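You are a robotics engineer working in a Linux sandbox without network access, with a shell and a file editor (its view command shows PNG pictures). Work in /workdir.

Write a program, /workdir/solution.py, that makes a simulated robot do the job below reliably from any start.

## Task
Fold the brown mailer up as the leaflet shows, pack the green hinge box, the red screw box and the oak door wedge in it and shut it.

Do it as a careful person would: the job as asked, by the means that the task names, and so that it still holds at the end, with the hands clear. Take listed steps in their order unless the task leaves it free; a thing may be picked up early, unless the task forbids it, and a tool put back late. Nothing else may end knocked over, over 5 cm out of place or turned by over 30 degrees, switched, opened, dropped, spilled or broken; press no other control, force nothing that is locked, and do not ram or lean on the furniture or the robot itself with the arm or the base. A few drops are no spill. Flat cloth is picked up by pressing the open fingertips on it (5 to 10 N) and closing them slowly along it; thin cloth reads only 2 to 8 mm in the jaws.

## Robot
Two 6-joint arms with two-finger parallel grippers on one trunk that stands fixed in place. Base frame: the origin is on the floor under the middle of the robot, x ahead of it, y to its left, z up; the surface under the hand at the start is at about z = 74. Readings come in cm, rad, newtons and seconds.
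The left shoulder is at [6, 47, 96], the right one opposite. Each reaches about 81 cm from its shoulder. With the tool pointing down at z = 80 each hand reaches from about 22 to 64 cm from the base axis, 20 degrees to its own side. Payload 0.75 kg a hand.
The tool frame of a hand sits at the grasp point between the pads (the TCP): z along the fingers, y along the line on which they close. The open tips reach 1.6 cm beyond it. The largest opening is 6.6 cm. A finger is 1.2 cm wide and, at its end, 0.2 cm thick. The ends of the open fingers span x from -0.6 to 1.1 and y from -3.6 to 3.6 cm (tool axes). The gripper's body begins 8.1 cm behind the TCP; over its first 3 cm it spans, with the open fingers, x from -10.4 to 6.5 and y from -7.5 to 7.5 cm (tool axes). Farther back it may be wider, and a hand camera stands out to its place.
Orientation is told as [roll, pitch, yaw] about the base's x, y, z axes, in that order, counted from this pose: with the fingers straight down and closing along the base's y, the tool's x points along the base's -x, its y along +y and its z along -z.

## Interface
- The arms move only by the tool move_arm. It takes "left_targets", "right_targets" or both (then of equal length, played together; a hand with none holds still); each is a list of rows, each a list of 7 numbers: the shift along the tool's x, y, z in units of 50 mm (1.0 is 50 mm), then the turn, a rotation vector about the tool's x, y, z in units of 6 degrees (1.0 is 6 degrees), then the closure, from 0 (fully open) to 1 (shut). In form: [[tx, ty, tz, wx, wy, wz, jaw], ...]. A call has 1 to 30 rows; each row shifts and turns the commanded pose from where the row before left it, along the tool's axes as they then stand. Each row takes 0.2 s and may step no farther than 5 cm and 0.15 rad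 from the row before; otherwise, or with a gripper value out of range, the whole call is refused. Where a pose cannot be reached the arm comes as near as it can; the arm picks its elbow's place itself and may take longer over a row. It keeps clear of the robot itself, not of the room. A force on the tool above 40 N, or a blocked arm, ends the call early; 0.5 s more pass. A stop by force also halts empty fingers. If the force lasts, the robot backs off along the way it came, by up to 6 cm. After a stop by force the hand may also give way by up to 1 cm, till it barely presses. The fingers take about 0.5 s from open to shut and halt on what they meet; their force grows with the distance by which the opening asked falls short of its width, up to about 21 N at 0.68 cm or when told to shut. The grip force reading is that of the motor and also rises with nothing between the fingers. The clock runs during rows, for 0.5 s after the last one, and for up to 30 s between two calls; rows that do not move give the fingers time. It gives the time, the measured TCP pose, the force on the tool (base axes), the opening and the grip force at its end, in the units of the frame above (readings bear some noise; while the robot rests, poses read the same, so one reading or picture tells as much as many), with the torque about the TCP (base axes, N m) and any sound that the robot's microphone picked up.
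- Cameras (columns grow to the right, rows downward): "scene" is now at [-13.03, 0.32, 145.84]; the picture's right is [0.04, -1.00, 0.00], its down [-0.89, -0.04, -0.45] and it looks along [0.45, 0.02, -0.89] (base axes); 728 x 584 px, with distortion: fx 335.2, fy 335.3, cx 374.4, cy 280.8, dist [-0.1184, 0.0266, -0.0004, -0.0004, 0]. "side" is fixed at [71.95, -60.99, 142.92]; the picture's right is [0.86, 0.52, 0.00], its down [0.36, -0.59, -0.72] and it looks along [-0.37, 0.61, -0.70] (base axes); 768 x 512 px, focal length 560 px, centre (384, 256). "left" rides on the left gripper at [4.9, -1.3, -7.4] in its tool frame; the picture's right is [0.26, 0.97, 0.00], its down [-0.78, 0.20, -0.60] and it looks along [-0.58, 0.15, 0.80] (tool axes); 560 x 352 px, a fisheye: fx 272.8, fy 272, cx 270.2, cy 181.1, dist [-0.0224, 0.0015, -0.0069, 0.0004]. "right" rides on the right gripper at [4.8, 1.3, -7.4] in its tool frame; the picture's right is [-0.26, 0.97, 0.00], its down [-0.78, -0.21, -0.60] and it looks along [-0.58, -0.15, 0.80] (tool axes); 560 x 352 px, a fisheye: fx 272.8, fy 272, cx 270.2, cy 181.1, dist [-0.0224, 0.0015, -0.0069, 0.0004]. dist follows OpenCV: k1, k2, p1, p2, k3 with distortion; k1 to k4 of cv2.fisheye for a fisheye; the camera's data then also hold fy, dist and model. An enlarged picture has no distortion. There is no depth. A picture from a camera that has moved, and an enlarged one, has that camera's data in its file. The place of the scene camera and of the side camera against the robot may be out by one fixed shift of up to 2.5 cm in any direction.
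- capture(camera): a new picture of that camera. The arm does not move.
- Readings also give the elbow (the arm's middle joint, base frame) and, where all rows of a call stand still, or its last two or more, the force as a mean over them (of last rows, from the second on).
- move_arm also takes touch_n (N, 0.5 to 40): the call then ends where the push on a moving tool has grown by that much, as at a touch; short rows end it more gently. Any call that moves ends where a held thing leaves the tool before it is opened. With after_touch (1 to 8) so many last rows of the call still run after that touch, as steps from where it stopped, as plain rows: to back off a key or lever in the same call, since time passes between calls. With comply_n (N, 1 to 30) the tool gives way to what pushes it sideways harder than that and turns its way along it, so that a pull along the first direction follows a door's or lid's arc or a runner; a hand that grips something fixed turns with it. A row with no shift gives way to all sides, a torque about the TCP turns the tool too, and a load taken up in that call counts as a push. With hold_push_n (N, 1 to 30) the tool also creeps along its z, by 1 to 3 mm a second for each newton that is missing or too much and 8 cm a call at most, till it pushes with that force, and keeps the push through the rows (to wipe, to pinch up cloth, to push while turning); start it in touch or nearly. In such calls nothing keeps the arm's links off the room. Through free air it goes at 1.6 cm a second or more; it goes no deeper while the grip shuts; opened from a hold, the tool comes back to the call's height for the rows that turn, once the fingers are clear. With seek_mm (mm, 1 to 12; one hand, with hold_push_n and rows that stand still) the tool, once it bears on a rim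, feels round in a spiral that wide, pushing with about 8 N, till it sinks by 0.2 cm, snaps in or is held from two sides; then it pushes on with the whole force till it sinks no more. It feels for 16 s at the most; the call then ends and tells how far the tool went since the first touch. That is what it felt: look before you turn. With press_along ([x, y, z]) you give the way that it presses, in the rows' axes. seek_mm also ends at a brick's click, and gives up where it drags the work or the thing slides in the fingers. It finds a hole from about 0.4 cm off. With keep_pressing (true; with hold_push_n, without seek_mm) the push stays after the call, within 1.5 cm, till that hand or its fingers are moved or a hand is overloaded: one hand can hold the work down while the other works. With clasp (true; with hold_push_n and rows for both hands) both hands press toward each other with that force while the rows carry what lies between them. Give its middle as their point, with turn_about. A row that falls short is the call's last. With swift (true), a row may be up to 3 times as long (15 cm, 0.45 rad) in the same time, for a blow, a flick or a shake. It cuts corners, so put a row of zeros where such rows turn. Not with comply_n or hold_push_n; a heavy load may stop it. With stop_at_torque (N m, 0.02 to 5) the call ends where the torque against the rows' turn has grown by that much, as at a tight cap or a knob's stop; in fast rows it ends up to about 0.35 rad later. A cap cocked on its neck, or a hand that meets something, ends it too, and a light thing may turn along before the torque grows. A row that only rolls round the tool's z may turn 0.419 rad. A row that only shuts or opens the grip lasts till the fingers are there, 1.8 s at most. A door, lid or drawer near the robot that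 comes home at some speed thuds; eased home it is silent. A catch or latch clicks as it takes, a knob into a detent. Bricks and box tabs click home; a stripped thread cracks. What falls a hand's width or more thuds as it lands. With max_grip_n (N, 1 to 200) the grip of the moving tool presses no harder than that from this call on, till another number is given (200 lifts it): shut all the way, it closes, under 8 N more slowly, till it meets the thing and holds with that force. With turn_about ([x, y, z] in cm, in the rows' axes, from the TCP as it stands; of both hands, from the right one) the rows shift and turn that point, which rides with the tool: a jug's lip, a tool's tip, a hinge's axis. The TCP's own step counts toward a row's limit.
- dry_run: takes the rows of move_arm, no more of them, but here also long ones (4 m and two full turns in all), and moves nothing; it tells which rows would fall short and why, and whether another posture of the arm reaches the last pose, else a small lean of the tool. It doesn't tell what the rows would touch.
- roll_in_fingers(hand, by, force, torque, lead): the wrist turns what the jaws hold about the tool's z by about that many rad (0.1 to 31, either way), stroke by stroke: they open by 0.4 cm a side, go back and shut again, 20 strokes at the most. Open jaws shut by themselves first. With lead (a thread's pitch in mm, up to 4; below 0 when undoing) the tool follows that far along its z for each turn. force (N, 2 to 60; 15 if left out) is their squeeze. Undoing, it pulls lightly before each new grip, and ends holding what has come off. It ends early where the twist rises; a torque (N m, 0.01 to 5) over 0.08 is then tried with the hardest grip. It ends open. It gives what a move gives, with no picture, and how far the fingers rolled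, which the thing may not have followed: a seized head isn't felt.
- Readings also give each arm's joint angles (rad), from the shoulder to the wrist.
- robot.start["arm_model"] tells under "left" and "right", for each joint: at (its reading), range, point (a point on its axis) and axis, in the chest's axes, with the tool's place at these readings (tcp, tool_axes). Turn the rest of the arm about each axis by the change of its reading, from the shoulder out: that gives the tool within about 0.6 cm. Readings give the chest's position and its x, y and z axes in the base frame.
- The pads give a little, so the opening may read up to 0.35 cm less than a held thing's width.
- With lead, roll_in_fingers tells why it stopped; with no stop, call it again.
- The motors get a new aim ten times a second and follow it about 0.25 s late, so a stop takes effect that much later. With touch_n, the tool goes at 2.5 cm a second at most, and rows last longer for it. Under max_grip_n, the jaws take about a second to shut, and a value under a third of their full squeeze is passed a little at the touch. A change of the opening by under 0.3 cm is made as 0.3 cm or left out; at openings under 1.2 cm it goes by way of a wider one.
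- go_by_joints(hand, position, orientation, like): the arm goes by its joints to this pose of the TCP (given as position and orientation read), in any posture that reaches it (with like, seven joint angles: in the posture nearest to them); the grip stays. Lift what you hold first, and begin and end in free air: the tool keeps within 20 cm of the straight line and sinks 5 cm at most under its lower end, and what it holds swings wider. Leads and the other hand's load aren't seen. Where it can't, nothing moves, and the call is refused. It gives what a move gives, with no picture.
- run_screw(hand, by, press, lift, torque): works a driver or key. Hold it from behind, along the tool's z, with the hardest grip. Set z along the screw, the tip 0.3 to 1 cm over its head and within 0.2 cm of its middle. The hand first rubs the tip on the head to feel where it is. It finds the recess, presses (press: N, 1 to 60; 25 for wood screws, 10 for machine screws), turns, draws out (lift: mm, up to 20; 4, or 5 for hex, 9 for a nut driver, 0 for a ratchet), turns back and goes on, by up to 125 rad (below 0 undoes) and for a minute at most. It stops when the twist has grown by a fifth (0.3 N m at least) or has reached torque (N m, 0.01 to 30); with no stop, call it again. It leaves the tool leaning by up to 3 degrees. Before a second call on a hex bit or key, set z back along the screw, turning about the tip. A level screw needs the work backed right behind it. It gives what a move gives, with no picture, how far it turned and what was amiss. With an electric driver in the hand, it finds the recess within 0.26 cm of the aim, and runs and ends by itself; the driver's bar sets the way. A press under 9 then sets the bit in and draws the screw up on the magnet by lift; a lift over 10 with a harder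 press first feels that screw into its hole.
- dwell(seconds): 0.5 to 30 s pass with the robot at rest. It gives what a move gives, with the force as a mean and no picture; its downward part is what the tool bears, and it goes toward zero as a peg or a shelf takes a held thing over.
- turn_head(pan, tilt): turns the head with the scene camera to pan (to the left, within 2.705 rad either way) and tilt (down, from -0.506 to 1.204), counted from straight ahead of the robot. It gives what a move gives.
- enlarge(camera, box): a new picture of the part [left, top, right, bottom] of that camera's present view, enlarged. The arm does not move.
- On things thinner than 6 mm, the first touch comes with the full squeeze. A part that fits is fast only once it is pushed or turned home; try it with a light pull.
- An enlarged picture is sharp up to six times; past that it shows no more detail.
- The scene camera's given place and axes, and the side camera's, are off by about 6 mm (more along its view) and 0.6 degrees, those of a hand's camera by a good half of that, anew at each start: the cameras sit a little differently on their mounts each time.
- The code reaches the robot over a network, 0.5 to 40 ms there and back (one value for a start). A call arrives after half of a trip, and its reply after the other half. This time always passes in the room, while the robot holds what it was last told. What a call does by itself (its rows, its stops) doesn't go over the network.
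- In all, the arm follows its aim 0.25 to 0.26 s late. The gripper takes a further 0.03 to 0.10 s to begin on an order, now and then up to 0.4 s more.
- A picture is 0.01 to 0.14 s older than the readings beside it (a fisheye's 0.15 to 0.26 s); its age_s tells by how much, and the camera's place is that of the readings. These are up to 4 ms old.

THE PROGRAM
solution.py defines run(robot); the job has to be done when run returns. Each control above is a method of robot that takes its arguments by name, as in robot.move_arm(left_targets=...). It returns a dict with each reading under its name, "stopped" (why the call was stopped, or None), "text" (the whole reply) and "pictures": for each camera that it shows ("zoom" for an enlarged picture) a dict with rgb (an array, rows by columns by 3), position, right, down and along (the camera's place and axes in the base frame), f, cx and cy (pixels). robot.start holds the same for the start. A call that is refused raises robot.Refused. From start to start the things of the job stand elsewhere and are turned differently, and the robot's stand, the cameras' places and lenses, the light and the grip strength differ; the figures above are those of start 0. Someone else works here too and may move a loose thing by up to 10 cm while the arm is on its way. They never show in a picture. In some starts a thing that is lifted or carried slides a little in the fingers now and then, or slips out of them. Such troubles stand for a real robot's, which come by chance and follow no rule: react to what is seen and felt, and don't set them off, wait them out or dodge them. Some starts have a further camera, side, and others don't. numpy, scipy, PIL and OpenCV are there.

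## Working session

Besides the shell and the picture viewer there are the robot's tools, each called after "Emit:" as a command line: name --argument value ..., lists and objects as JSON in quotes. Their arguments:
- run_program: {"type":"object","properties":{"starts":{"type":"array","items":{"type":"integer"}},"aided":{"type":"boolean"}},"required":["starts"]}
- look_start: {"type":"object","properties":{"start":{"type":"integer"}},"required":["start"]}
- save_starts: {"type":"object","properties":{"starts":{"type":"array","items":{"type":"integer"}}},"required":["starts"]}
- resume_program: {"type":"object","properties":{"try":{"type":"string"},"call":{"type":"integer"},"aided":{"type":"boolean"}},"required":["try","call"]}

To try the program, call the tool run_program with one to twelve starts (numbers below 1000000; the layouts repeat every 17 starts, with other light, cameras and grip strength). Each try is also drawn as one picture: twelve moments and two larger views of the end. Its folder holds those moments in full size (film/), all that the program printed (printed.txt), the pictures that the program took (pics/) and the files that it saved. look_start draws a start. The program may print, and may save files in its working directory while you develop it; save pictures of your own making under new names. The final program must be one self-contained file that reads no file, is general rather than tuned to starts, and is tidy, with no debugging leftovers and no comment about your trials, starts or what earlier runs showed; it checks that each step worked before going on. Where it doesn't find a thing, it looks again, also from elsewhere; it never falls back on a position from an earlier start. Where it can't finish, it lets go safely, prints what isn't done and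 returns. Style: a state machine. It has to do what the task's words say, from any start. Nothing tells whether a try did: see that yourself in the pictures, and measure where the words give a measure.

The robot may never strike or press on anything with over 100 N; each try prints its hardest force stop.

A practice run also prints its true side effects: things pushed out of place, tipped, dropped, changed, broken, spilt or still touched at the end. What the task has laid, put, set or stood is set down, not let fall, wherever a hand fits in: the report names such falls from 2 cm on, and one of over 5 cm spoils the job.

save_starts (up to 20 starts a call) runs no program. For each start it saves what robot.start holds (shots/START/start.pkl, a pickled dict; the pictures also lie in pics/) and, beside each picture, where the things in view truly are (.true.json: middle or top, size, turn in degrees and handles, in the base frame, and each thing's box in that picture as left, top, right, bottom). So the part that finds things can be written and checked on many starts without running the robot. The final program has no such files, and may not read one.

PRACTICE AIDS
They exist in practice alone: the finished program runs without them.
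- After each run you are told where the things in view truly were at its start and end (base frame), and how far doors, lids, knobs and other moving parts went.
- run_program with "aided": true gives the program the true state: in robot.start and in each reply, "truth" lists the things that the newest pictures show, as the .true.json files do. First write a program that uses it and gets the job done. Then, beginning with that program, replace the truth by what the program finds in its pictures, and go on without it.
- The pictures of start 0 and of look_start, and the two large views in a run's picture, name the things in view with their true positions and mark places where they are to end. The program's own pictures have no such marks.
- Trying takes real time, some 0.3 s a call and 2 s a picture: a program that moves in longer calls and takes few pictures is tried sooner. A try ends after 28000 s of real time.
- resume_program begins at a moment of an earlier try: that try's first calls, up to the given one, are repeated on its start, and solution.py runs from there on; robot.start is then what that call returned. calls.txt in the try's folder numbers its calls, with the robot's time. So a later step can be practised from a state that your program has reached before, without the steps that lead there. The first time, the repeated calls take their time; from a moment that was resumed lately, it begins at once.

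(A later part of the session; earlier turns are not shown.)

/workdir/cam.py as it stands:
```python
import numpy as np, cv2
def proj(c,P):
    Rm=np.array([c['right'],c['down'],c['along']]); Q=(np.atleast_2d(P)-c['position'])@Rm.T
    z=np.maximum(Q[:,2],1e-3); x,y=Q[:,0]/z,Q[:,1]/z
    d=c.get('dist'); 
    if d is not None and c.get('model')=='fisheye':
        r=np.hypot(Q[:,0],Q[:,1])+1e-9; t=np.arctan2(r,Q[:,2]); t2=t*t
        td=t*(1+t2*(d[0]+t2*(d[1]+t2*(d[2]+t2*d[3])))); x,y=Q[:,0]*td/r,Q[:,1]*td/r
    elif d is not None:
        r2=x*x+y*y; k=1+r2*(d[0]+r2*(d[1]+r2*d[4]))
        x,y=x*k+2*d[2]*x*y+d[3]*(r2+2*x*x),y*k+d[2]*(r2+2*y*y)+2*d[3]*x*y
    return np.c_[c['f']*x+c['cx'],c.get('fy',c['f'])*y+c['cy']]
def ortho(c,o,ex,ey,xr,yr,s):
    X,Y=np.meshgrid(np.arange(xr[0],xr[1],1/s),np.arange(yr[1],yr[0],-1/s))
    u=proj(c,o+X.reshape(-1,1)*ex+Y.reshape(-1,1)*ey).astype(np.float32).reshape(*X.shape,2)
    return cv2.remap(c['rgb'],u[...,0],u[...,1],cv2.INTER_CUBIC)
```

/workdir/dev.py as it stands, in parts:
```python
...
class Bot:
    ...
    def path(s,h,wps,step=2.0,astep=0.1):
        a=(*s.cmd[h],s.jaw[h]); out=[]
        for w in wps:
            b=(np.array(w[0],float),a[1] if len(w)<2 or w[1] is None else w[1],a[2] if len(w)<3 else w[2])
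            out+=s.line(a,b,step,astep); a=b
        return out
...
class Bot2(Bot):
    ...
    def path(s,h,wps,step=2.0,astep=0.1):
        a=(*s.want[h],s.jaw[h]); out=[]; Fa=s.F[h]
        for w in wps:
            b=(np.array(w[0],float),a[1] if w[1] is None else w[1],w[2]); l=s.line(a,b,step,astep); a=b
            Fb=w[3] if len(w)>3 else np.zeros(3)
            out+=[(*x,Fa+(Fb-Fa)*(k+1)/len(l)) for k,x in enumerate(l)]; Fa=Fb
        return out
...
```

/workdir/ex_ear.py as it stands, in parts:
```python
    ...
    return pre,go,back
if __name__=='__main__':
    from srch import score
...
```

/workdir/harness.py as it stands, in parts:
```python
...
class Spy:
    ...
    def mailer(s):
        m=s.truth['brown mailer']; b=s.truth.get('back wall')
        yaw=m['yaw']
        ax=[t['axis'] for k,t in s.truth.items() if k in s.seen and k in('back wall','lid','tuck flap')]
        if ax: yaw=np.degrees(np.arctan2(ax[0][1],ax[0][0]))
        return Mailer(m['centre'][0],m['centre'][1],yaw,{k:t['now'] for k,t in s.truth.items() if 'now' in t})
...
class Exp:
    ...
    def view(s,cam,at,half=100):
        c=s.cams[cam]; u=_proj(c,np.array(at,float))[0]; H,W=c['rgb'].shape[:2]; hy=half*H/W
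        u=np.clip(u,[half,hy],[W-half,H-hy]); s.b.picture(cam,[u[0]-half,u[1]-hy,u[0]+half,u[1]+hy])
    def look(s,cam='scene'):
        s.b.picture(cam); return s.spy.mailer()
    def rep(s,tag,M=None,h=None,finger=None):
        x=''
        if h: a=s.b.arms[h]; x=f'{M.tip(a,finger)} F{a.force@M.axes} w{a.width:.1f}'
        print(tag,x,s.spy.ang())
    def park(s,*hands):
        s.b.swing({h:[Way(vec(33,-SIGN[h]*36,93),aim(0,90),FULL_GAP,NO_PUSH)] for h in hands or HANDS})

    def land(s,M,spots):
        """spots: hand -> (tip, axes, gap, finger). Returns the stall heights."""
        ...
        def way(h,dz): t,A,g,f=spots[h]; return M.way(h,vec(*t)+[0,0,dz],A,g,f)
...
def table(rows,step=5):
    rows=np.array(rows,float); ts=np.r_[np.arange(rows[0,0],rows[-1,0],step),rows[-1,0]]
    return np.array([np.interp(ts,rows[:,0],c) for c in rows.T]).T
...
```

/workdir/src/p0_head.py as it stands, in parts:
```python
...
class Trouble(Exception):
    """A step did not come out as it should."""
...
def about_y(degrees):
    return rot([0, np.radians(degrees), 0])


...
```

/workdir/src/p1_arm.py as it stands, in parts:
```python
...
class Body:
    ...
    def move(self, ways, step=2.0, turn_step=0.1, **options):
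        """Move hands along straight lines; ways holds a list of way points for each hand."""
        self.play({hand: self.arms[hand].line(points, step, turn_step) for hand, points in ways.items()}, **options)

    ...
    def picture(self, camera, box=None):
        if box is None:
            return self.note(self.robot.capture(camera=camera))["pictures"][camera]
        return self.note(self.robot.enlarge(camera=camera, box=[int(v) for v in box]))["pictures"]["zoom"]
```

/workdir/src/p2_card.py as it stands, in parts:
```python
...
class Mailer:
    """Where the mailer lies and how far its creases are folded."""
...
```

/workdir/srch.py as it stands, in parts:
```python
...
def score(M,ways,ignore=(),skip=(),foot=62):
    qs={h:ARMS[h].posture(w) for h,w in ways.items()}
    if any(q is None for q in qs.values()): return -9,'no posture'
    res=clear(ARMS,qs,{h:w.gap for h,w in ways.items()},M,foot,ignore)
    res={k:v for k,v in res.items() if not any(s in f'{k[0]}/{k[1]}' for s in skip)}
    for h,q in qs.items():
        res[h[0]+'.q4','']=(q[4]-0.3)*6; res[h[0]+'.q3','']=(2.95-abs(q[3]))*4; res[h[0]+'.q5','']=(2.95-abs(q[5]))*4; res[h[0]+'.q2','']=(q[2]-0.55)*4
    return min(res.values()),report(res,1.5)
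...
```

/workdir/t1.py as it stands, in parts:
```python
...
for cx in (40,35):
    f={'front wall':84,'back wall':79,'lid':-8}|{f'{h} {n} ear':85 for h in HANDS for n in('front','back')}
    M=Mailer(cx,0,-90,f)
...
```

Emit:
resume_program --try "034_start6" --call 169 --aided true

```text
start 6: the program ran to its end; ended at 300 s after 21 calls; force stops 0; side effects: none; picture: runs/035_start6/film.png
truly, at the start (base frame, cm): brown mailer middle [32.4, -5.9, 74.1], turned -98.0 degrees; green hinge box middle [24.9, 40.8, 74.9], turned -17.0 degrees; brown mailer inside top [32.8, -5.9, 74.3], turned -98.0 degrees; red screw box middle [28.6, -34.8, 74.9], turned -167.0 degrees; oak door wedge middle [42.0, -30.8, 74.9], turned 155.0 degrees; brown mailer right back ear middle [39.4, -18.7, 74.1], turned to 0.0 degrees (shut 90.0, open 0.0); brown mailer right lid wing middle [48.3, -18.9, 74.1], turned to 0.0 degrees (shut 90.0, open 0.0); brown mailer right wall top middle [30.2, -22.0, 74.1], turned to 0.0 degrees (shut 90.0, open 0.0); brown mailer left outer wall middle [34.1, 6.7, 74.1], turned to -0.0 degrees (shut 90.0, open 0.0); brown mailer right inner wall middle [29.7, -25.4, 74.1], turned to 0.0 degrees (shut 90.0, open 0.0); brown mailer left wall top middle [34.6, 10.2, 74.1], turned to 0.0 degrees (shut 90.0, open 0.0); brown mailer right outer wall middle [30.7, -18.5, 74.1], turned to -0.0 degrees (shut 90.0, open 0.0); brown mailer left inner wall middle [35.0, 13.6, 74.1], turned to 0.0 degrees (shut 90.0, open 0.0); brown mailer left back ear middle [42.6, 4.6, 74.1], turned to 0.0 degrees (shut 90.0, open 0.0); brown mailer left front ear middle [25.4, 6.9, 74.1], turned to -0.0 degrees (shut 90.0, open 0.0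); brown mailer back wall middle [41.1, -7.1, 74.1], turned to -0.0 degrees (shut 90.0, open 0.0)
truly, at the end (base frame, cm): brown mailer middle [41.2, -4.3, 74.1], turned -95.0 degrees; green hinge box middle [24.9, 40.8, 74.9], turned -17.0 degrees; brown mailer inside top [41.6, -4.3, 74.3], turned -95.0 degrees; red screw box middle [28.6, -34.8, 74.9], turned -167.0 degrees; oak door wedge middle [42.0, -30.8, 74.9], turned 155.0 degrees; brown mailer right wall top middle [39.9, -20.5, 74.2], turned to 3.5 degrees (shut 90.0, open 0.0); brown mailer right inner wall middle [39.6, -23.9, 74.5], turned to 0.6 degrees (shut 90.0, open 0.0); brown mailer right front ear middle [37.0, -13.4, 77.4], turned to 86.9 degrees (shut 90.0, open 0.0); brown mailer right outer wall middle [40.2, -17.0, 74.2], turned to 0.5 degrees (shut 90.0, open 0.0); brown mailer right back ear middle [44.3, -13.8, 77.7], turned to 90.2 degrees (shut 90.0, open 0.0); brown mailer left inner wall middle [42.8, 15.3, 74.7], turned to 1.7 degrees (shut 90.0, open 0.0); brown mailer right lid wing middle [49.6, -15.8, 85.4], turned to 0.1 degrees (shut 90.0, open 0.0); brown mailer left wall top middle [42.5, 11.9, 74.2], turned to 7.4 degrees (shut 90.0, open 0.0); brown mailer left outer wall middle [42.2, 8.4, 74.2], turned to 0.0 degrees (shut 90.0, open 0.0); brown mailer front wall middle [35.3, -3.8, 77.3], turned to 84.1 degrees (shut 90.0, open 0.0); brown mailer left front ear middle [38.5, 5.3, 77.4], turned to 88.7 degrees (shut 90.0, open 0.0)
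truly, parts that move: brown mailer right back ear turns from 90 (shut) to 0 (open) degrees: 0 at the start, -0.6 to 152.8 on the way, 90.2 at the end; brown mailer right lid wing turns from 90 (shut) to 0 (open) degrees: 0 at the start, 0 to 0.1 on the way, 0.1 at the end; brown mailer right wall top turns from 90 (shut) to 0 (open) degrees: 0 at the start, 0 to 18.6 on the way, 3.5 at the end; brown mailer left outer wall turns from 90 (shut) to 0 (open) degrees: -0 at the start, -0 to 7.8 on the way, 0 at the end; brown mailer right inner wall turns from 90 (shut) to 0 (open) degrees: 0 at the start, 0 to 15.3 on the way, 0.6 at the end; brown mailer left wall top turns from 90 (shut) to 0 (open) degrees: 0 at the start, 0 to 23.2 on the way, 7.4 at the end; brown mailer right outer wall turns from 90 (shut) to 0 (open) degrees: -0 at the start, -0 to 4.2 on the way, 0.5 at the end; brown mailer left inner wall turns from 90 (shut) to 0 (open) degrees: 0 at the start, 0 to 14.2 on the way, 1.7 at the end
  land left (23.7, 0, 0) err 0.00 d 0.5 F [-4.9  3.6 11.2]
  land right (23.7, 0, 0) err 0.01 d 0.5 F [-3.5 -4.6 11.4]
edge [22.32  0.24  0.06] F[11.64 -1.57  0.7 ] w6.6 B~80 F~84 TK~-4 lBE=86 lFE=89 lW~16 lid~-10 rBE=90 rFE=87 |[40.6, 1.1, 74.2] -94 t0
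13 [22.26  0.27  1.2 ] F[ 8.57  0.71 -3.4 ] w6.6 B~80 F~84 TK~-4 lBE=86 lFE=89 lI=3 lO=3 lT=3 lW~16 lid~-10 rBE=90 rFE=87 rI=3 rO=3 rT=3 |[40.6, 1.2, 74.1] -94 t0
31 [21.75  0.25  2.97] F[ 7.05  0.91 -1.8 ] w6.6 B~80 F~84 TK~-4 lBE=86 lFE=89 lI=12 lO=2 lT=12 lW~16 lid~-10 rBE=90 rFE=87 rI=11 rO=2 rT=12 |[40.6, 1.1, 74.1] -94 t0
49 [20.97  0.27  4.27] F[ 3.86  0.68 -3.9 ] w6.6 B~80 F~84 TK~-4 lBE=86 lFE=89 lI=14 lO=8 lT=23 lW=16 lid~-10 rBE=90 rFE=87 rI=14 rO=4 rT=18 |[40.6, 1.4, 74.1] -94 t0
67 [18.83 -0.06  5.45] F[ 4.33 -3.    0.2 ] w6.5 B~80 F=84 TK~-4 lBE~86 lFE=89 lI=2 lT=7 lW~16 lid~-10 rBE=90 rFE=87 rT=4 |[41.2, -4.3, 74.1] -95 t0
off  B~80 F=84 TK~-4 lBE~86 lFE=89 lI=2 lT=7 lW~16 lid~-10 rBE=90 rFE=87 rT=4 |[41.2, -4.3, 74.1] -95 t0
CK curl 190
```

```bash
cd /workdir && cat > ex_side.py <<'E'
from harness import *
OUT=(1,0,0)
def dirx(a): return vec(cos(a),0,sin(a))
def strip(beta,delta,a,off=0.2):
    p=vec(FLOOR_X,0,0.15)+6.31*dirx(beta)+0.68*dirx(beta+delta/2)
    return p+a*dirx(beta+delta)-off*dirx(beta+delta+90)
def SA(p,lean=0): return aim(180,p,90)@about_y(lean)
def both(f): return {h:f(h) for h in HANDS}
def curl(e,M,F=8,top=55):
    b=e.b; A=SA(78); r=6.0; H=16.4
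    e.go(both(lambda h:M.way(h,(23.7,0,3),A,6.5,OUT))); M=e.look()
    z=e.land(M,both(lambda h:((23.7,0,0),A,6.5,OUT)))
    def ways(ts,fs,down=0): return {h:[M.way(h,(H+r*cos(t),0,z[h]+r*sin(t)),A,6.5,OUT,-vec(cos(t),0,sin(t))*f-[0,0,down]) for t,f in zip(ts,fs)] for h in HANDS}
    b.move(ways([0],[F/2],2),step=0.4); b.move(ways([0],[F]),step=0.4)
    ts=np.r_[3,np.arange(7,top+1,6)]
    b.move(ways(ts,[F]*len(ts)),step=0.7); e.look(); e.rep(ts[-1],M,RIGHT,OUT)
    b.robot.dwell(seconds=2); e.look(); e.rep(ts[-1],M,RIGHT,OUT)
    w=ways([top-10,top-20,top-30],[F*.6,F*.3,0])
    b.move({h:w[h]+[M.way(h,(25,0,3),A,6.5,OUT)] for h in HANDS},step=1); M=e.look(); e.rep('off')
    return M
LOW=(1,0,-1); UP=(-1,0,1)
RAISE=table([(0,14,4.8,0),(12,20,4.0,1),(30,28,3.2,1.5),(60,42,3,2),(90,55,3,3)],6)
def raise_ways(M,h,finger=LOW,T=RAISE,lean=-12):
    return [M.way(h,strip(be,de,a),SA(35,lean*min(1,be/60)),6.5,finger,F*dirx(be+de+90)) for be,de,a,F in T]
def roll_ways(M,h,lean=-12,be=90):
    out=[]
    for de,F,less in table([(55,3,0),(90,6,0.1),(135,8,0.3),(170,8,0.4),(180,5,0.5)],6):
        U=strip(be,de,3,0.15); Lo=vec(FLOOR_X+0.15,0,3.45); d=U-Lo; p=np.degrees(np.arctan2(-d[0],d[2])); A=SA(p,lean)
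        out.append(M.way(h,(U+Lo)/2,A,np.linalg.norm(d)-less,None,F*SA(p)[:,2]))
    return out
if __name__=='__main__':
    from srch import score
    f={'front wall':84,'back wall':82,'lid':-10}|{f'{h} {n} ear':88 for h in HANDS for n in('front','back')}
    M=Mailer(40,0,-90,f)
    for lean in (-12,12):
      print(lean,SA(90,lean)[:,2])
      for k in (0,8,15): print(score(M,both(lambda h:raise_ways(M,h,lean=lean)[k]))[1])
      for k in (0,6,12,17,21): print(score(M,both(lambda h:roll_ways(M,h,lean)[k]),ignore=('ear',))[1])
E
python3 ex_side.py
```

```text
-12 [-0.    0.21 -0.98]


l.q4/=1.3 r.q4/=1.3

l.q4/=0.7 r.q4/=0.7
r.q4/=0.2 l.q4/=0.2


12 [-0.   -0.21 -0.98]


l.d405/lW=1.2 r.d405/rW=1.2

l.d405/lW=0.5 r.d405/rW=0.5
l.d405/lW=0.3 r.d405/rW=0.3
r.d405/rW=0.2 l.d405/lW=0.2 r.d405/lid=0.5 l.d405/lid=0.5
r.d405/rW=0.3 l.d405/lW=0.3 r.d405/lid=0.3 l.d405/lid=0.3 r.d405/TK=0.8 l.d405/TK=0.8
```

```bash
cd /workdir && sed -i 's/lean=-12/lean=-8/g; s/for lean in (-12,12)/for lean in (-8,-4)/' ex_side.py && python3 ex_side.py && cat > solution.py <<'E'
import sys; sys.path.insert(0,'/workdir')
from ex_side import *
def run(robot):
    e=Exp(robot,(34,'ears')); b=e.b; L,R=LEFT,RIGHT; M=e.spy.mailer()
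    M=curl(e,M); e.ck('curl')
    A=SA(35)
    b.move(both(lambda h:[M.way(h,(25,0,2),A,6.5,LOW)]))
    z=e.land(M,both(lambda h:((24,0,0),A,6.5,LOW)))
    b.move(both(lambda h:[M.way(h,(21.3,0,z[h]),A,6.5,LOW)]),step=0.5); e.view('scene',M.origin+[0,0,5],130); e.rep('under',M,R,LOW)
    for k in range(1,len(RAISE),3):
        b.move(both(lambda h:raise_ways(M,h)[k:k+3]),step=0.8); e.look(); e.rep(RAISE[k:k+3][-1,:2],M,R,LOW)
    e.view('scene',M.origin+[0,0,5],130); b.robot.dwell(seconds=6)
    b.move(both(lambda h:raise_ways(M,h)[:5:-2]+[M.way(h,(21,0,6),A,6.5,LOW)]),step=1.2); e.look(); e.rep('off'); e.view('scene',M.origin+[0,0,5],130); e.ck('raised')
E
```

```text
-8 [-0.    0.14 -0.99]




l.q4/=1.1 r.q4/=1.1
r.d405/rW=0.8 l.d405/lW=0.8 r.q4/=0.8 l.q4/=0.8
r.d405/rW=0.6 l.d405/lW=0.6 r.d405/lid=0.9 l.d405/lid=0.9
r.d405/rW=0.5 l.d405/lW=0.5 r.d405/lid=0.5 l.d405/lid=0.5 r.d405/TK=1.5 l.d405/TK=1.5
-4 [-0.    0.07 -1.  ]




l.d405/lW=1.2 r.d405/rW=1.2
r.d405/rW=0.4 l.d405/lW=0.4 r.q4/=1.4 l.q4/=1.4
l.d405/lW=0.0 r.d405/rW=0.0 r.d405/lid=0.4 l.d405/lid=0.4 r.d405/TK=1.5 l.d405/TK=1.5
l.d405/lid=0.1 r.d405/lid=0.1 l.d405/lW=0.1 r.d405/rW=0.1 r.d405/TK=0.4 l.d405/TK=0.4
```

Emit:
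resume_program --try "034_start6" --call 169 --aided true

```text
start 6: the program ran to its end; ended at 323 s after 34 calls; force stops 0; side effects: none; picture: runs/036_start6/film.png
truly, at the start (base frame, cm): brown mailer middle [32.4, -5.9, 74.1], turned -98.0 degrees; green hinge box middle [24.9, 40.8, 74.9], turned -17.0 degrees; brown mailer inside top [32.8, -5.9, 74.3], turned -98.0 degrees; red screw box middle [28.6, -34.8, 74.9], turned -167.0 degrees; oak door wedge middle [42.0, -30.8, 74.9], turned 155.0 degrees; brown mailer right back ear middle [39.4, -18.7, 74.1], turned to 0.0 degrees (shut 90.0, open 0.0); brown mailer right lid wing middle [48.3, -18.9, 74.1], turned to 0.0 degrees (shut 90.0, open 0.0); brown mailer right wall top middle [30.2, -22.0, 74.1], turned to 0.0 degrees (shut 90.0, open 0.0); brown mailer left outer wall middle [34.1, 6.7, 74.1], turned to -0.0 degrees (shut 90.0, open 0.0); brown mailer right inner wall middle [29.7, -25.4, 74.1], turned to 0.0 degrees (shut 90.0, open 0.0); brown mailer left wall top middle [34.6, 10.2, 74.1], turned to 0.0 degrees (shut 90.0, open 0.0); brown mailer right outer wall middle [30.7, -18.5, 74.1], turned to -0.0 degrees (shut 90.0, open 0.0); brown mailer left inner wall middle [35.0, 13.6, 74.1], turned to 0.0 degrees (shut 90.0, open 0.0); brown mailer left back ear middle [42.6, 4.6, 74.1], turned to 0.0 degrees (shut 90.0, open 0.0); brown mailer left front ear middle [25.4, 6.9, 74.1], turned to -0.0 degrees (shut 90.0, open 0.0); brown mailer back wall middle [41.1, -7.1, 74.1], turned to -0.0 degrees (shut 90.0, open 0.0)
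truly, at the end (base frame, cm): brown mailer middle [37.7, -17.0, 75.1], turned -91.0 degrees; green hinge box middle [24.9, 40.8, 74.9], turned -17.0 degrees; brown mailer inside top [38.1, -17.0, 75.2], turned -91.0 degrees; red screw box middle [28.6, -34.8, 74.9], turned -167.0 degrees; oak door wedge middle [41.2, -40.8, 74.9], turned 171.0 degrees; brown mailer right back ear middle [42.7, -26.3, 78.2], turned to 90.2 degrees (shut 90.0, open 0.0); brown mailer right front ear middle [34.2, -27.0, 79.2], turned to 71.0 degrees (shut 90.0, open 0.0); brown mailer right outer wall middle [37.5, -29.7, 75.3], turned to 1.9 degrees (shut 90.0, open 0.0); brown mailer front wall middle [32.0, -16.9, 79.1], turned to 78.3 degrees (shut 90.0, open 0.0); brown mailer back wall middle [45.0, -17.1, 76.9], turned to 65.7 degrees (shut 90.0, open 0.0); brown mailer right lid wing middle [50.4, -27.9, 83.5], turned to 0.1 degrees (shut 90.0, open 0.0); brown mailer right wall top middle [37.5, -33.2, 75.4], turned to 3.1 degrees (shut 90.0, open 0.0); brown mailer lid middle [50.6, -17.1, 83.4], turned to -10.8 degrees (shut 90.0, open 0.0); brown mailer right inner wall middle [37.5, -36.6, 76.0], turned to 3.7 degrees (shut 90.0, open 0.0); brown mailer left inner wall middle [38.1, 2.6, 75.7], turned to 5.9 degrees (shut 90.0, open 0.0); brown mailer left front ear middle [34.6, -7.6, 79.1], turned to 88.8 degrees (shut 90.0, open 0.0)
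truly, parts that move: brown mailer right back ear turns from 90 (shut) to 0 (open) degrees: 0 at the start, 0 to 90.5 on the way, 90.2 at the end; brown mailer right lid wing turns from 90 (shut) to 0 (open) degrees: 0 at the start, 0 to 0.1 on the way, 0.1 at the end; brown mailer right wall top turns from 90 (shut) to 0 (open) degrees: 0 at the start, 0 to 3.1 on the way, 3.1 at the end; brown mailer left outer wall turns from 90 (shut) to 0 (open) degrees: -0 at the start, -0.1 to 4.2 on the way, 4.2 at the end; brown mailer right inner wall turns from 90 (shut) to 0 (open) degrees: 0 at the start, 0 to 3.7 on the way, 3.7 at the end; brown mailer left wall top turns from 90 (shut) to 0 (open) degrees: 0 at the start, 0 to 7 on the way, 7 at the end; brown mailer right outer wall turns from 90 (shut) to 0 (open) degrees: -0 at the start, -0 to 2.9 on the way, 1.9 at the end; brown mailer left inner wall turns from 90 (shut) to 0 (open) degrees: 0 at the start, 0 to 6.8 on the way, 5.9 at the end
  land left (23.7, 0, 0) err 0.01 d 0.5 F [-4.4  2.9 10.7]
  land right (23.7, 0, 0) err 0.01 d 0.5 F [-3.6 -4.6 11.4]
55 [19.34 -0.68  4.47] F[ 1.25 -0.71 -1.3 ] w6.5 B~80 F~84 TK~-4 lBE=86 lFE=89 lI=6 lT=6 lW~16 lid~-10 rBE=90 rFE=88 rI=2 |[41.1, -2.9, 74.2] -95 t0
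55 [19.34 -0.68  4.47] F[ 1.25 -0.71 -1.3 ] w6.5 B~80 F~84 TK~-4 lBE=86 lFE=89 lI=6 lT=6 lW~16 lid~-10 rBE=90 rFE=87 rI=2 |[41.1, -2.9, 74.2] -95 t0
off  B~80 F~84 TK~-4 lBE=86 lFE=89 lI=6 lT=5 lW~16 lid~-10 rBE=90 rFE=70 rI=2 |[41.2, -3.2, 74.2] -95 t0
CK curl 182
  land right (24, 0, 0) err 1.81 d 0.1 F [-11.2  -8.   31.2]
  land left (24, 0, 0) err 0.14 d 0.5 F [-9.8  6.  14.9]
under [21.06  0.66  2.08] F[ 0.3  -1.08 -2.  ] w6.5 B~80 F~84 TK~-4 lBE=86 lFE=89 lI=6 lT=5 lW~16 lid~-10 rBE=90 rFE=70 rI=2 |[41.2, -3.2, 74.2] -95 t0
[18.   22.67] [18.94  0.34  5.09] F[-0.28  3.19 -3.3 ] w6.5 B~80 F~84 TK~-4 lBE=86 lFE=89 lI=6 lO=3 lT=6 lW~16 lid~-10 rBE=90 rFE=70 rI=2 rO=2 |[40.9, -4.9, 75.5] -95 t6
[36.  30.8] [16.23  0.3   7.64] F[ 0.1   0.01 -4.4 ] w6.5 B~80 F~84 TK~-4 lBE=86 lFE=89 lI=6 lO=3 lT=6 lW~16 lid~-10 rBE=90 rFE=70 rI=3 rO=3 rT=3 |[40.6, -7.2, 76.6] -94 t9
[54.  39.2] [13.18  0.25  9.37] F[ 0.22 -0.18 -3.1 ] w6.5 B=74 F=84 TK~-4 lBE=86 lFE=89 lI=6 lO=3 lT=6 lW~16 lid=-10 rBE=90 rFE=71 rI~3 rO=3 rT~3 |[40.5, -10.0, 78.5] -93 t22
[72.  47.2] [9.91 0.25 9.73] F[ 2.65 -2.68  1.4 ] w6.5 B=71 F=83 TK~-4 lBE=86 lFE=89 lI=6 lO=4 lT=7 lW=16 lid=-10 rBE=90 rFE=72 rI~3 rO~3 rT~3 |[40.0, -13.0, 78.7] -93 t24
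[90. 55.] [6.98 0.07 8.69] F[ 2.84 -2.56  0.9 ] w6.5 B=69 F=80 TK~-4 lBE=86 lFE=89 lI=7 lO=4 lT=7 lW=16 lid=-10 rBE=90 rFE=72 rI~3 rO~3 rT~3 |[39.3, -16.2, 78.6] -93 t28
off  B=66 F=78 TK~-4 lBE~86 lFE=89 lI=6 lO~4 lT~7 lW~16 lid=-11 rBE=90 rFE=71 rI=4 rO=2 rT=3 |[37.7, -17.0, 75.1] -91 t9
CK raised 203
```

```bash
cd /workdir
cat >> ex_side.py <<'E'
def curl1(e,h,F=7,top=61,pitch=74,Y=-0.7,dwell=3):
    b=e.b; o=OTHER[h]; A=SA(pitch); r=6.0; H=16.4; M=e.spy.mailer()
    HA=aim(180,74); ht=(2,-1.7,0.3); g=1.8
    e.go({h:M.way(h,(23.7,Y,3),A,6.5,OUT),o:M.way(o,(2,-1.7,9),HA,g)}); M=M0=e.look()
    z=e.land(M,{h:((23.7,Y,0),A,6.5,OUT),o:(ht,HA,g,None)})
    def hold(f): return M0.way(o,(*ht[:2],z[o]),HA,g,push=(-0.4*f,0,-16))
    b.move({o:[hold(0)]}); M=e.look()
    def ways(ts,fs,down=0): return {o:[hold(f*cos(t)) for t,f in zip(ts,fs)],h:[M.way(h,(H+r*cos(t),Y,z[h]+r*sin(t)),A,6.5,OUT,-dirx(t)*f+dirx(t+90)*t/30-[0,0,down]) for t,f in zip(ts,fs)]}
    b.move(ways([0,0],[F/2,F],3),step=0.4); e.rep('edge',M,h,OUT)
    ts=np.r_[3,np.arange(7,top+1,6)]
    b.move(ways(ts,[F]*len(ts)),step=0.7); e.look(); e.rep(ts[-1],M,h,OUT)
    b.robot.dwell(seconds=dwell); e.look(); e.rep(ts[-1],M,h,OUT)
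    w=ways([top-10,top-20,top-30],[F*.6,F*.3,0])
    b.move({h:w[h]+[M.way(h,(25,Y,3),A,6.5,OUT)],o:w[o]},step=1)
    b.move({o:[M0.way(o,(*ht[:2],z[o]),HA,g),M0.way(o,(2,-1.7,9),HA,g)]}); M=e.look(); e.rep('off')
    return M
E
cat > solution.py <<'E'
import sys; sys.path.insert(0,'/workdir')
from ex_side import *
def run(robot):
    e=Exp(robot,(34,'ears')); b=e.b; L,R=LEFT,RIGHT; M=e.spy.mailer()
    curl1(e,R); curl1(e,L); e.ck('curl')
E
```

```text
(no output)
```

Emit:
resume_program --try "034_start6" --call 169 --aided true

```text
start 6: the program ran to its end; ended at 324 s after 30 calls; force stops 0; side effects: none; picture: runs/037_start6/film.png
truly, at the start (base frame, cm): brown mailer middle [32.4, -5.9, 74.1], turned -98.0 degrees; green hinge box middle [24.9, 40.8, 74.9], turned -17.0 degrees; brown mailer inside top [32.8, -5.9, 74.3], turned -98.0 degrees; red screw box middle [28.6, -34.8, 74.9], turned -167.0 degrees; oak door wedge middle [42.0, -30.8, 74.9], turned 155.0 degrees; brown mailer right back ear middle [39.4, -18.7, 74.1], turned to 0.0 degrees (shut 90.0, open 0.0); brown mailer right lid wing middle [48.3, -18.9, 74.1], turned to 0.0 degrees (shut 90.0, open 0.0); brown mailer right wall top middle [30.2, -22.0, 74.1], turned to 0.0 degrees (shut 90.0, open 0.0); brown mailer left outer wall middle [34.1, 6.7, 74.1], turned to -0.0 degrees (shut 90.0, open 0.0); brown mailer right inner wall middle [29.7, -25.4, 74.1], turned to 0.0 degrees (shut 90.0, open 0.0); brown mailer left wall top middle [34.6, 10.2, 74.1], turned to 0.0 degrees (shut 90.0, open 0.0); brown mailer right outer wall middle [30.7, -18.5, 74.1], turned to -0.0 degrees (shut 90.0, open 0.0); brown mailer left inner wall middle [35.0, 13.6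, 74.1], turned to 0.0 degrees (shut 90.0, open 0.0); brown mailer left back ear middle [42.6, 4.6, 74.1], turned to 0.0 degrees (shut 90.0, open 0.0); brown mailer left front ear middle [25.4, 6.9, 74.1], turned to -0.0 degrees (shut 90.0, open 0.0); brown mailer back wall middle [41.1, -7.1, 74.1], turned to -0.0 degrees (shut 90.0, open 0.0)
truly, at the end (base frame, cm): brown mailer middle [40.7, 1.3, 74.1], turned -94.0 degrees; green hinge box middle [24.9, 40.8, 74.9], turned -17.0 degrees; brown mailer inside top [41.1, 1.2, 74.3], turned -94.0 degrees; red screw box middle [28.6, -34.8, 74.9], turned -167.0 degrees; oak door wedge middle [42.0, -30.8, 74.9], turned 155.0 degrees; brown mailer left inner wall middle [42.2, 20.9, 74.2], turned to 1.6 degrees (shut 90.0, open 0.0); brown mailer left wall top middle [41.9, 17.5, 74.2], turned to -1.2 degrees (shut 90.0, open 0.0); brown mailer front wall middle [34.8, 1.7, 77.3], turned to 84.1 degrees (shut 90.0, open 0.0); brown mailer right front ear middle [36.6, -7.8, 77.4], turned to 87.1 degrees (shut 90.0, open 0.0); brown mailer right back ear middle [43.8, -8.2, 77.6], turned to 90.5 degrees (shut 90.0, open 0.0); brown mailer lid middle [49.6, 0.6, 85.4], turned to -10.3 degrees (shut 90.0, open 0.0); brown mailer back wall middle [47.0, 0.8, 77.3], turned to 78.5 degrees (shut 90.0, open 0.0); brown mailer left outer wall middle [41.6, 14.0, 74.2], turned to 0.1 degrees (shut 90.0, open 0.0); brown mailer right lid wing middle [48.9, -10.1, 85.5], turned to 0.1 degrees (shut 90.0, open 0.0); brown mailer left front ear middle [37.9, 10.8, 77.4], turned to 89.2 degrees (shut 90.0, open 0.0); brown mailer left back ear middle [45.2, 10.4, 77.6], turned to 85.9 degrees (shut 90.0, open 0.0)
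truly, parts that move: brown mailer right back ear turns from 90 (shut) to 0 (open) degrees: 0 at the start, 0 to 90.5 on the way, 90.5 at the end; brown mailer right lid wing turns from 90 (shut) to 0 (open) degrees: 0 at the start, 0 to 0.1 on the way, 0.1 at the end; brown mailer right wall top turns from 90 (shut) to 0 (open) degrees: 0 at the start, 0 to 22.9 on the way, 7.9 at the end; brown mailer left outer wall turns from 90 (shut) to 0 (open) degrees: -0 at the start, -0 to 0.4 on the way, 0.1 at the end; brown mailer right inner wall turns from 90 (shut) to 0 (open) degrees: 0 at the start, 0 to 35.4 on the way, 15.7 at the end; brown mailer left wall top turns from 90 (shut) to 0 (open) degrees: 0 at the start, -1.2 to 0.2 on the way, -1.2 at the end; brown mailer right outer wall turns from 90 (shut) to 0 (open) degrees: -0 at the start, -0.1 to 0.2 on the way, 0.2 at the end; brown mailer left inner wall turns from 90 (shut) to 0 (open) degrees: 0 at the start, 0 to 1.6 on the way, 1.6 at the end
  land right (23.7, -0.7, 0) err 0.02 d 0.5 F [-3.6 -5.7 15.1]
  land left (2, -1.7, 0.3) err 0.17 d 0.5 F [-5.4  6.  15.4]
edge [22.19 -0.56  0.01] F[ 9.91 -2.62  2.2 ] w6.6 B=79 F=84 TK~-4 lBE=86 lFE=89 lW~16 lid~-10 rBE=90 rFE=87 |[40.6, 1.1, 74.1] -94 t0
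61 [19.61 -0.54  5.24] F[ 8.15 -1.94  3.2 ] w6.6 B=79 F=84 TK~-4 lBE=86 lFE=89 lW~16 lid~-10 rBE=90 rFE=87 rI=32 rT=23 |[40.6, 1.1, 74.1] -94 t0
61 [19.61 -0.54  5.24] F[ 8.15 -1.94  3.2 ] w6.6 B=79 F=84 TK~-4 lBE=86 lFE=89 lW~16 lid~-10 rBE=90 rFE=87 rI=35 rT=22 |[40.6, 1.1, 74.1] -94 t0
off  B=79 F=84 TK~-4 lBE=86 lFE=89 lW=16 lid=-10 rBE=90 rFE=87 rI=16 rT=8 |[40.6, 1.1, 74.1] -94 t0
  land left (23.7, -0.7, 0) err 0.01 d 0.5 F [-5.4  3.4 15. ]
  land right (2, -1.7, 0.3) err 0.09 d 0.5 F [-5.4 -8.2 11.7]
edge [22.52 -1.    0.03] F[-12.18  -3.57   4.9 ] w6.6 B=78 F=84 TK~-4 lBE=86 lFE=89 lW~16 lid~-10 rBE=90 rFE=87 rI~16 rT=8 |[40.7, 1.3, 74.1] -94 t0
61 [18.19 -1.7   4.98] F[-0.44 -0.93 -3.5 ] w6.5 B=78 F=84 TK~-4 lBE=86 lFE=89 lW=16 lid~-10 rBE=90 rFE=87 rI~16 rT~8 |[40.7, 1.3, 74.1] -94 t0
61 [18.19 -1.7   4.98] F[-0.44 -0.93 -3.5 ] w6.5 B=78 F=84 TK~-4 lBE=86 lFE=89 lW=16 lid~-10 rBE=90 rFE=87 rI~16 rT~8 |[40.7, 1.3, 74.1] -94 t0
off  B=78 F=84 TK~-4 lBE=86 lFE=89 lI=2 lW~16 lid=-10 rBE=90 rFE=87 rI~16 rT~8 |[40.7, 1.3, 74.1] -94 t0
CK curl 199
```

```bash
cd /workdir && cat > solution.py <<'E'
import sys; sys.path.insert(0,'/workdir')
from ex_side import *
def run(robot):
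    e=Exp(robot,(34,'ears')); b=e.b; L,R=LEFT,RIGHT; M=e.spy.mailer()
    h=L; o=R; F=7; pitch=74; Y=-0.7
    A=SA(pitch); r=6.0; H=16.4
    HA=aim(180,74); ht=(2,-1.7,0.3); g=1.8
    e.go({h:M.way(h,(23.7,Y,3),A,6.5,OUT),o:M.way(o,(2,-1.7,9),HA,g)}); M=M0=e.look()
    z=e.land(M,{h:((23.7,Y,0),A,6.5,OUT),o:(ht,HA,g,None)})
    def hold(f): return M0.way(o,(*ht[:2],z[o]),HA,g,push=(-0.4*f,0,-16))
    b.move({o:[hold(0)]}); M=e.look()
    def ways(ts,fs,down=0): return {o:[hold(f*cos(t)) for t,f in zip(ts,fs)],h:[M.way(h,(H+r*cos(t),Y,z[h]+r*sin(t)),A,6.5,OUT,-dirx(t)*f+dirx(t+90)*t/30-[0,0,down]) for t,f in zip(ts,fs)]}
    def rep(tag):
        N=e.spy.mailer(); f=N.folds; be,t1,t2=[f[f'{h} {n}'] for n in('outer wall','wall top','inner wall')]
        E=vec(FLOOR_X,0,0.15)+6.31*dirx(be)+0.68*dirx(be+t1)+5.83*dirx(be+t1+t2); T=N.tip(b.arms[h],OUT); th=be+t1+t2
        print(tag,'ang %.1f %.1f %.1f'%(be,t1,t2),'along %.2f up %.2f Y %.2f'%((T-E)@dirx(th),(T-E)@dirx(th+90),T[1]),'F',b.arms[h].force@N.axes)
    b.move(ways([0,0],[F/2,F],3),step=0.4); rep('edge'); b.picture(h)
    for t in np.r_[3,np.arange(7,62,6)]:
        b.move(ways([t],[F]),step=0.7); rep(t)
        if t in(13,31): b.picture(h)
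E
```

```text
(no output)
```

Emit:
resume_program --try "034_start6" --call 169 --aided true

```text
start 6: the program ran to its end; ended at 300 s after 22 calls; force stops 0; side effects: hp mailer is still touched; hp mailer left inner is still touched; picture: runs/038_start6/film.png
truly, at the start (base frame, cm): brown mailer middle [32.4, -5.9, 74.1], turned -98.0 degrees; green hinge box middle [24.9, 40.8, 74.9], turned -17.0 degrees; brown mailer inside top [32.8, -5.9, 74.3], turned -98.0 degrees; red screw box middle [28.6, -34.8, 74.9], turned -167.0 degrees; oak door wedge middle [42.0, -30.8, 74.9], turned 155.0 degrees; brown mailer right back ear middle [39.4, -18.7, 74.1], turned to 0.0 degrees (shut 90.0, open 0.0); brown mailer right lid wing middle [48.3, -18.9, 74.1], turned to 0.0 degrees (shut 90.0, open 0.0); brown mailer right wall top middle [30.2, -22.0, 74.1], turned to 0.0 degrees (shut 90.0, open 0.0); brown mailer left outer wall middle [34.1, 6.7, 74.1], turned to -0.0 degrees (shut 90.0, open 0.0); brown mailer right inner wall middle [29.7, -25.4, 74.1], turned to 0.0 degrees (shut 90.0, open 0.0); brown mailer left wall top middle [34.6, 10.2, 74.1], turned to 0.0 degrees (shut 90.0, open 0.0); brown mailer right outer wall middle [30.7, -18.5, 74.1], turned to -0.0 degrees (shut 90.0, open 0.0); brown mailer left inner wall middle [35.0, 13.6, 74.1], turned to 0.0 degrees (shut 90.0, open 0.0); brown mailer left back ear middle [42.6, 4.6, 74.1], turned to 0.0 degrees (shut 90.0, open 0.0); brown mailer left front ear middle [25.4, 6.9, 74.1], turned to -0.0 degrees (shut 90.0, open 0.0); brown mailer back wall middle [41.1, -7.1, 74.1], turned to -0.0 degrees (shut 90.0, open 0.0)
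truly, at the end (base frame, cm): brown mailer middle [40.5, 1.2, 74.1], turned -94.0 degrees; green hinge box middle [24.9, 40.8, 74.9], turned -17.0 degrees; brown mailer inside top [40.9, 1.2, 74.3], turned -94.0 degrees; red screw box middle [28.6, -34.8, 74.9], turned -167.0 degrees; oak door wedge middle [42.0, -30.8, 74.9], turned 155.0 degrees; brown mailer left inner wall middle [41.9, 19.1, 77.3], turned to 16.5 degrees (shut 90.0, open 0.0); brown mailer front wall middle [34.6, 1.7, 77.3], turned to 84.1 degrees (shut 90.0, open 0.0); brown mailer right front ear middle [36.3, -7.8, 77.4], turned to 87.1 degrees (shut 90.0, open 0.0); brown mailer left wall top middle [41.7, 17.3, 74.4], turned to 43.3 degrees (shut 90.0, open 0.0); brown mailer back wall middle [46.7, 0.8, 77.3], turned to 79.4 degrees (shut 90.0, open 0.0); brown mailer right back ear middle [43.5, -8.2, 77.6], turned to 90.5 degrees (shut 90.0, open 0.0); brown mailer left outer wall middle [41.5, 14.0, 74.2], turned to 0.3 degrees (shut 90.0, open 0.0); brown mailer left front ear middle [37.8, 10.8, 77.4], turned to 89.2 degrees (shut 90.0, open 0.0); brown mailer left back ear middle [45.0, 10.3, 77.6], turned to 86.0 degrees (shut 90.0, open 0.0); brown mailer right outer wall middle [39.5, -11.5, 74.2], turned to 0.2 degrees (shut 90.0, open 0.0); brown mailer left lid wing middle [49.5, 11.3, 85.7], turned to 15.7 degrees (shut 90.0, open 0.0)
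truly, parts that move: brown mailer right back ear turns from 90 (shut) to 0 (open) degrees: 0 at the start, 0 to 90.5 on the way, 90.5 at the end; brown mailer right lid wing turns from 90 (shut) to 0 (open) degrees: 0 at the start, 0 to 0.1 on the way, 0.1 at the end; brown mailer right wall top turns from 90 (shut) to 0 (open) degrees: 0 at the start, 0 to 0.1 on the way, 0.1 at the end; brown mailer left outer wall turns from 90 (shut) to 0 (open) degrees: -0 at the start, -0 to 2.9 on the way, 0.3 at the end; brown mailer right inner wall turns from 90 (shut) to 0 (open) degrees: 0 at the start, 0 to 0 on the way, -0 at the end; brown mailer left wall top turns from 90 (shut) to 0 (open) degrees: 0 at the start, 0 to 43.3 on the way, 43.3 at the end; brown mailer right outer wall turns from 90 (shut) to 0 (open) degrees: -0 at the start, -0 to 0.2 on the way, 0.2 at the end; brown mailer left inner wall turns from 90 (shut) to 0 (open) degrees: 0 at the start, 0 to 16.5 on the way, 16.5 at the end
  land left (23.7, -0.7, 0) err 0.05 d 0.5 F [-9.5  5.5 13. ]
  land right (2, -1.7, 0.3) err 0.20 d 0.5 F [-4.7 -7.2 12.6]
edge ang 0.7 0.2 0.1 along -0.25 up -0.23 Y -0.87 F [-10.62  -2.81   1.7 ]
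3 ang 2.0 0.2 0.1 along -0.27 up -0.19 Y -0.83 F [-9.49 -0.52 -3.9 ]
7 ang 2.9 1.7 1.4 along -0.27 up -0.19 Y -0.84 F [-8.74  0.24 -3.  ]
13 ang 2.7 4.4 4.2 along -0.26 up -0.18 Y -0.83 F [-7.58  0.83 -2.9 ]
19 ang 0.3 9.9 9.8 along -0.14 up -0.08 Y -0.78 F [-6.9   1.08 -2.2 ]
25 ang 0.4 12.8 12.6 along -0.14 up -0.11 Y -0.81 F [-7.15  0.36 -2.1 ]
31 ang 1.2 15.9 15.2 along -0.15 up -0.18 Y -0.82 F [-8.05  0.39 -1.5 ]
37 ang 0.6 21.3 15.9 along -0.33 up -0.12 Y -0.85 F [-6.14  1.64 -1.5 ]
43 ang 0.2 28.2 16.2 along -0.33 up -0.13 Y -0.89 F [-4.63  1.55 -1.  ]
49 ang 0.8 32.1 16.3 along -0.35 up -0.06 Y -0.84 F [-4.02  1.41 -1.2 ]
55 ang 0.7 39.0 16.5 along -0.35 up 0.00 Y -0.82 F [-2.8  -0.11  0.2 ]
61 ang 0.3 43.3 16.5 along -0.40 up 0.04 Y -0.87 F [-3.72  1.43 -0.7 ]
```

```bash
cd /workdir
cat >> ex_side.py <<'E'
HA=aim(180,74); HT=(2,-1.7,0.3); HG=1.8
def stroke(e,h,M,z0,hold,F=7,top=49,pitch=74,Y=-0.7,dwell=3):
    b=e.b; o=OTHER[h]; A=SA(pitch); r=5.75; H=16.4
    def way(t,fx,fz): return M.way(h,(H+r*cos(t),Y,z0+r*sin(t)),A,6.5,OUT,(-fx,0,fz))
    seat=[(5,-2),(6,0),(6,0),(6,0),(4,-4),(4,-5),(F,-3)]
    b.move({h:[way(0,*s) for s in seat],o:[hold(s[0]) for s in seat]},step=0.4); e.rep('edge',M,h,OUT)
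    ts=np.r_[1.5,4,np.arange(7,top+1,6)]
    b.move({h:[way(t,F,-F*sin(t)/cos(t)*0.8+min(t/15,1.5)) for t in ts]},step=0.7)
    b.robot.dwell(seconds=dwell); e.look(); e.rep(ts[-1],M,h,OUT)
    b.move({h:[way(top-10,F*.6,0),way(top-20,F*.3,0),way(top-30,0,0),M.way(h,(24.5,Y,2.5),A,6.5,OUT)],o:[hold(0)]},step=1)
UPT=table([(0,18,4.8,0),(5,35,4,1),(15,45,3.3,1.5),(35,50,3,2),(70,55,3,2.5)],5)
def side_up(e,h):
    b=e.b; o=OTHER[h]; M=e.spy.mailer(); Y=-0.7; A=SA(74)
    e.go({h:M.way(h,(23.5,Y,3),A,6.5,OUT),o:M.way(o,(2,-1.7,9),HA,HG)}); M=M0=e.look()
    z=e.land(M,{h:((23.3,Y,0),A,6.5,OUT),o:(HT,HA,HG,None)})
    def hold(f): return M0.way(o,(*HT[:2],z[o]),HA,HG,push=(-0.4*f,0,-16))
    b.move({o:[hold(0)]}); M=e.look()
    stroke(e,h,M,z[h],hold); M=e.look(); e.rep('off')
    if M.folds[h+' wall top']+M.folds[h+' inner wall']<8: raise Trouble('flat')
    A=SA(48); b.move({h:[M.way(h,(24,0,1.2),A,6.5,LOW),M.way(h,(23,0,z[h]+0.25),A,6.5,LOW),M.way(h,(21.6,0,z[h]+0.25),A,6.5,LOW)]},step=1); e.rep('under',M,h,LOW)
    W=[M.way(h,strip(be,de,a),SA(np.interp(be,[35,70],[48,35])),np.interp(be,[35,70],[6.5,4.5]),LOW,F*dirx(be+de+90)) for be,de,a,F in UPT]
    for k in range(0,len(W),4):
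        b.move({h:W[k:k+4]},step=0.8); e.look(); e.rep(UPT[k:k+4][-1,:2],M,h,LOW)
    b.robot.dwell(seconds=6); e.view('scene',M.origin+[0,0,5],130)
    b.move({h:W[:3:-2]+[M.way(h,(22,0,4),A,6.5,LOW)]},step=1.2)
    b.move({o:[M0.way(o,(*HT[:2],z[o]),HA,HG),M0.way(o,(2,-1.7,9),HA,HG)]}); M=e.look(); e.rep('off')
E
cat > solution.py <<'E'
import sys; sys.path.insert(0,'/workdir')
from ex_side import *
def run(robot):
    e=Exp(robot,(34,'ears')); b=e.b; L,R=LEFT,RIGHT; M=e.spy.mailer()
    side_up(e,R); side_up(e,L); e.park(); e.look(); e.view('scene',M.origin+[0,0,5],130); e.rep('done'); e.ck('sides')
E
```

```text
(no output)
```

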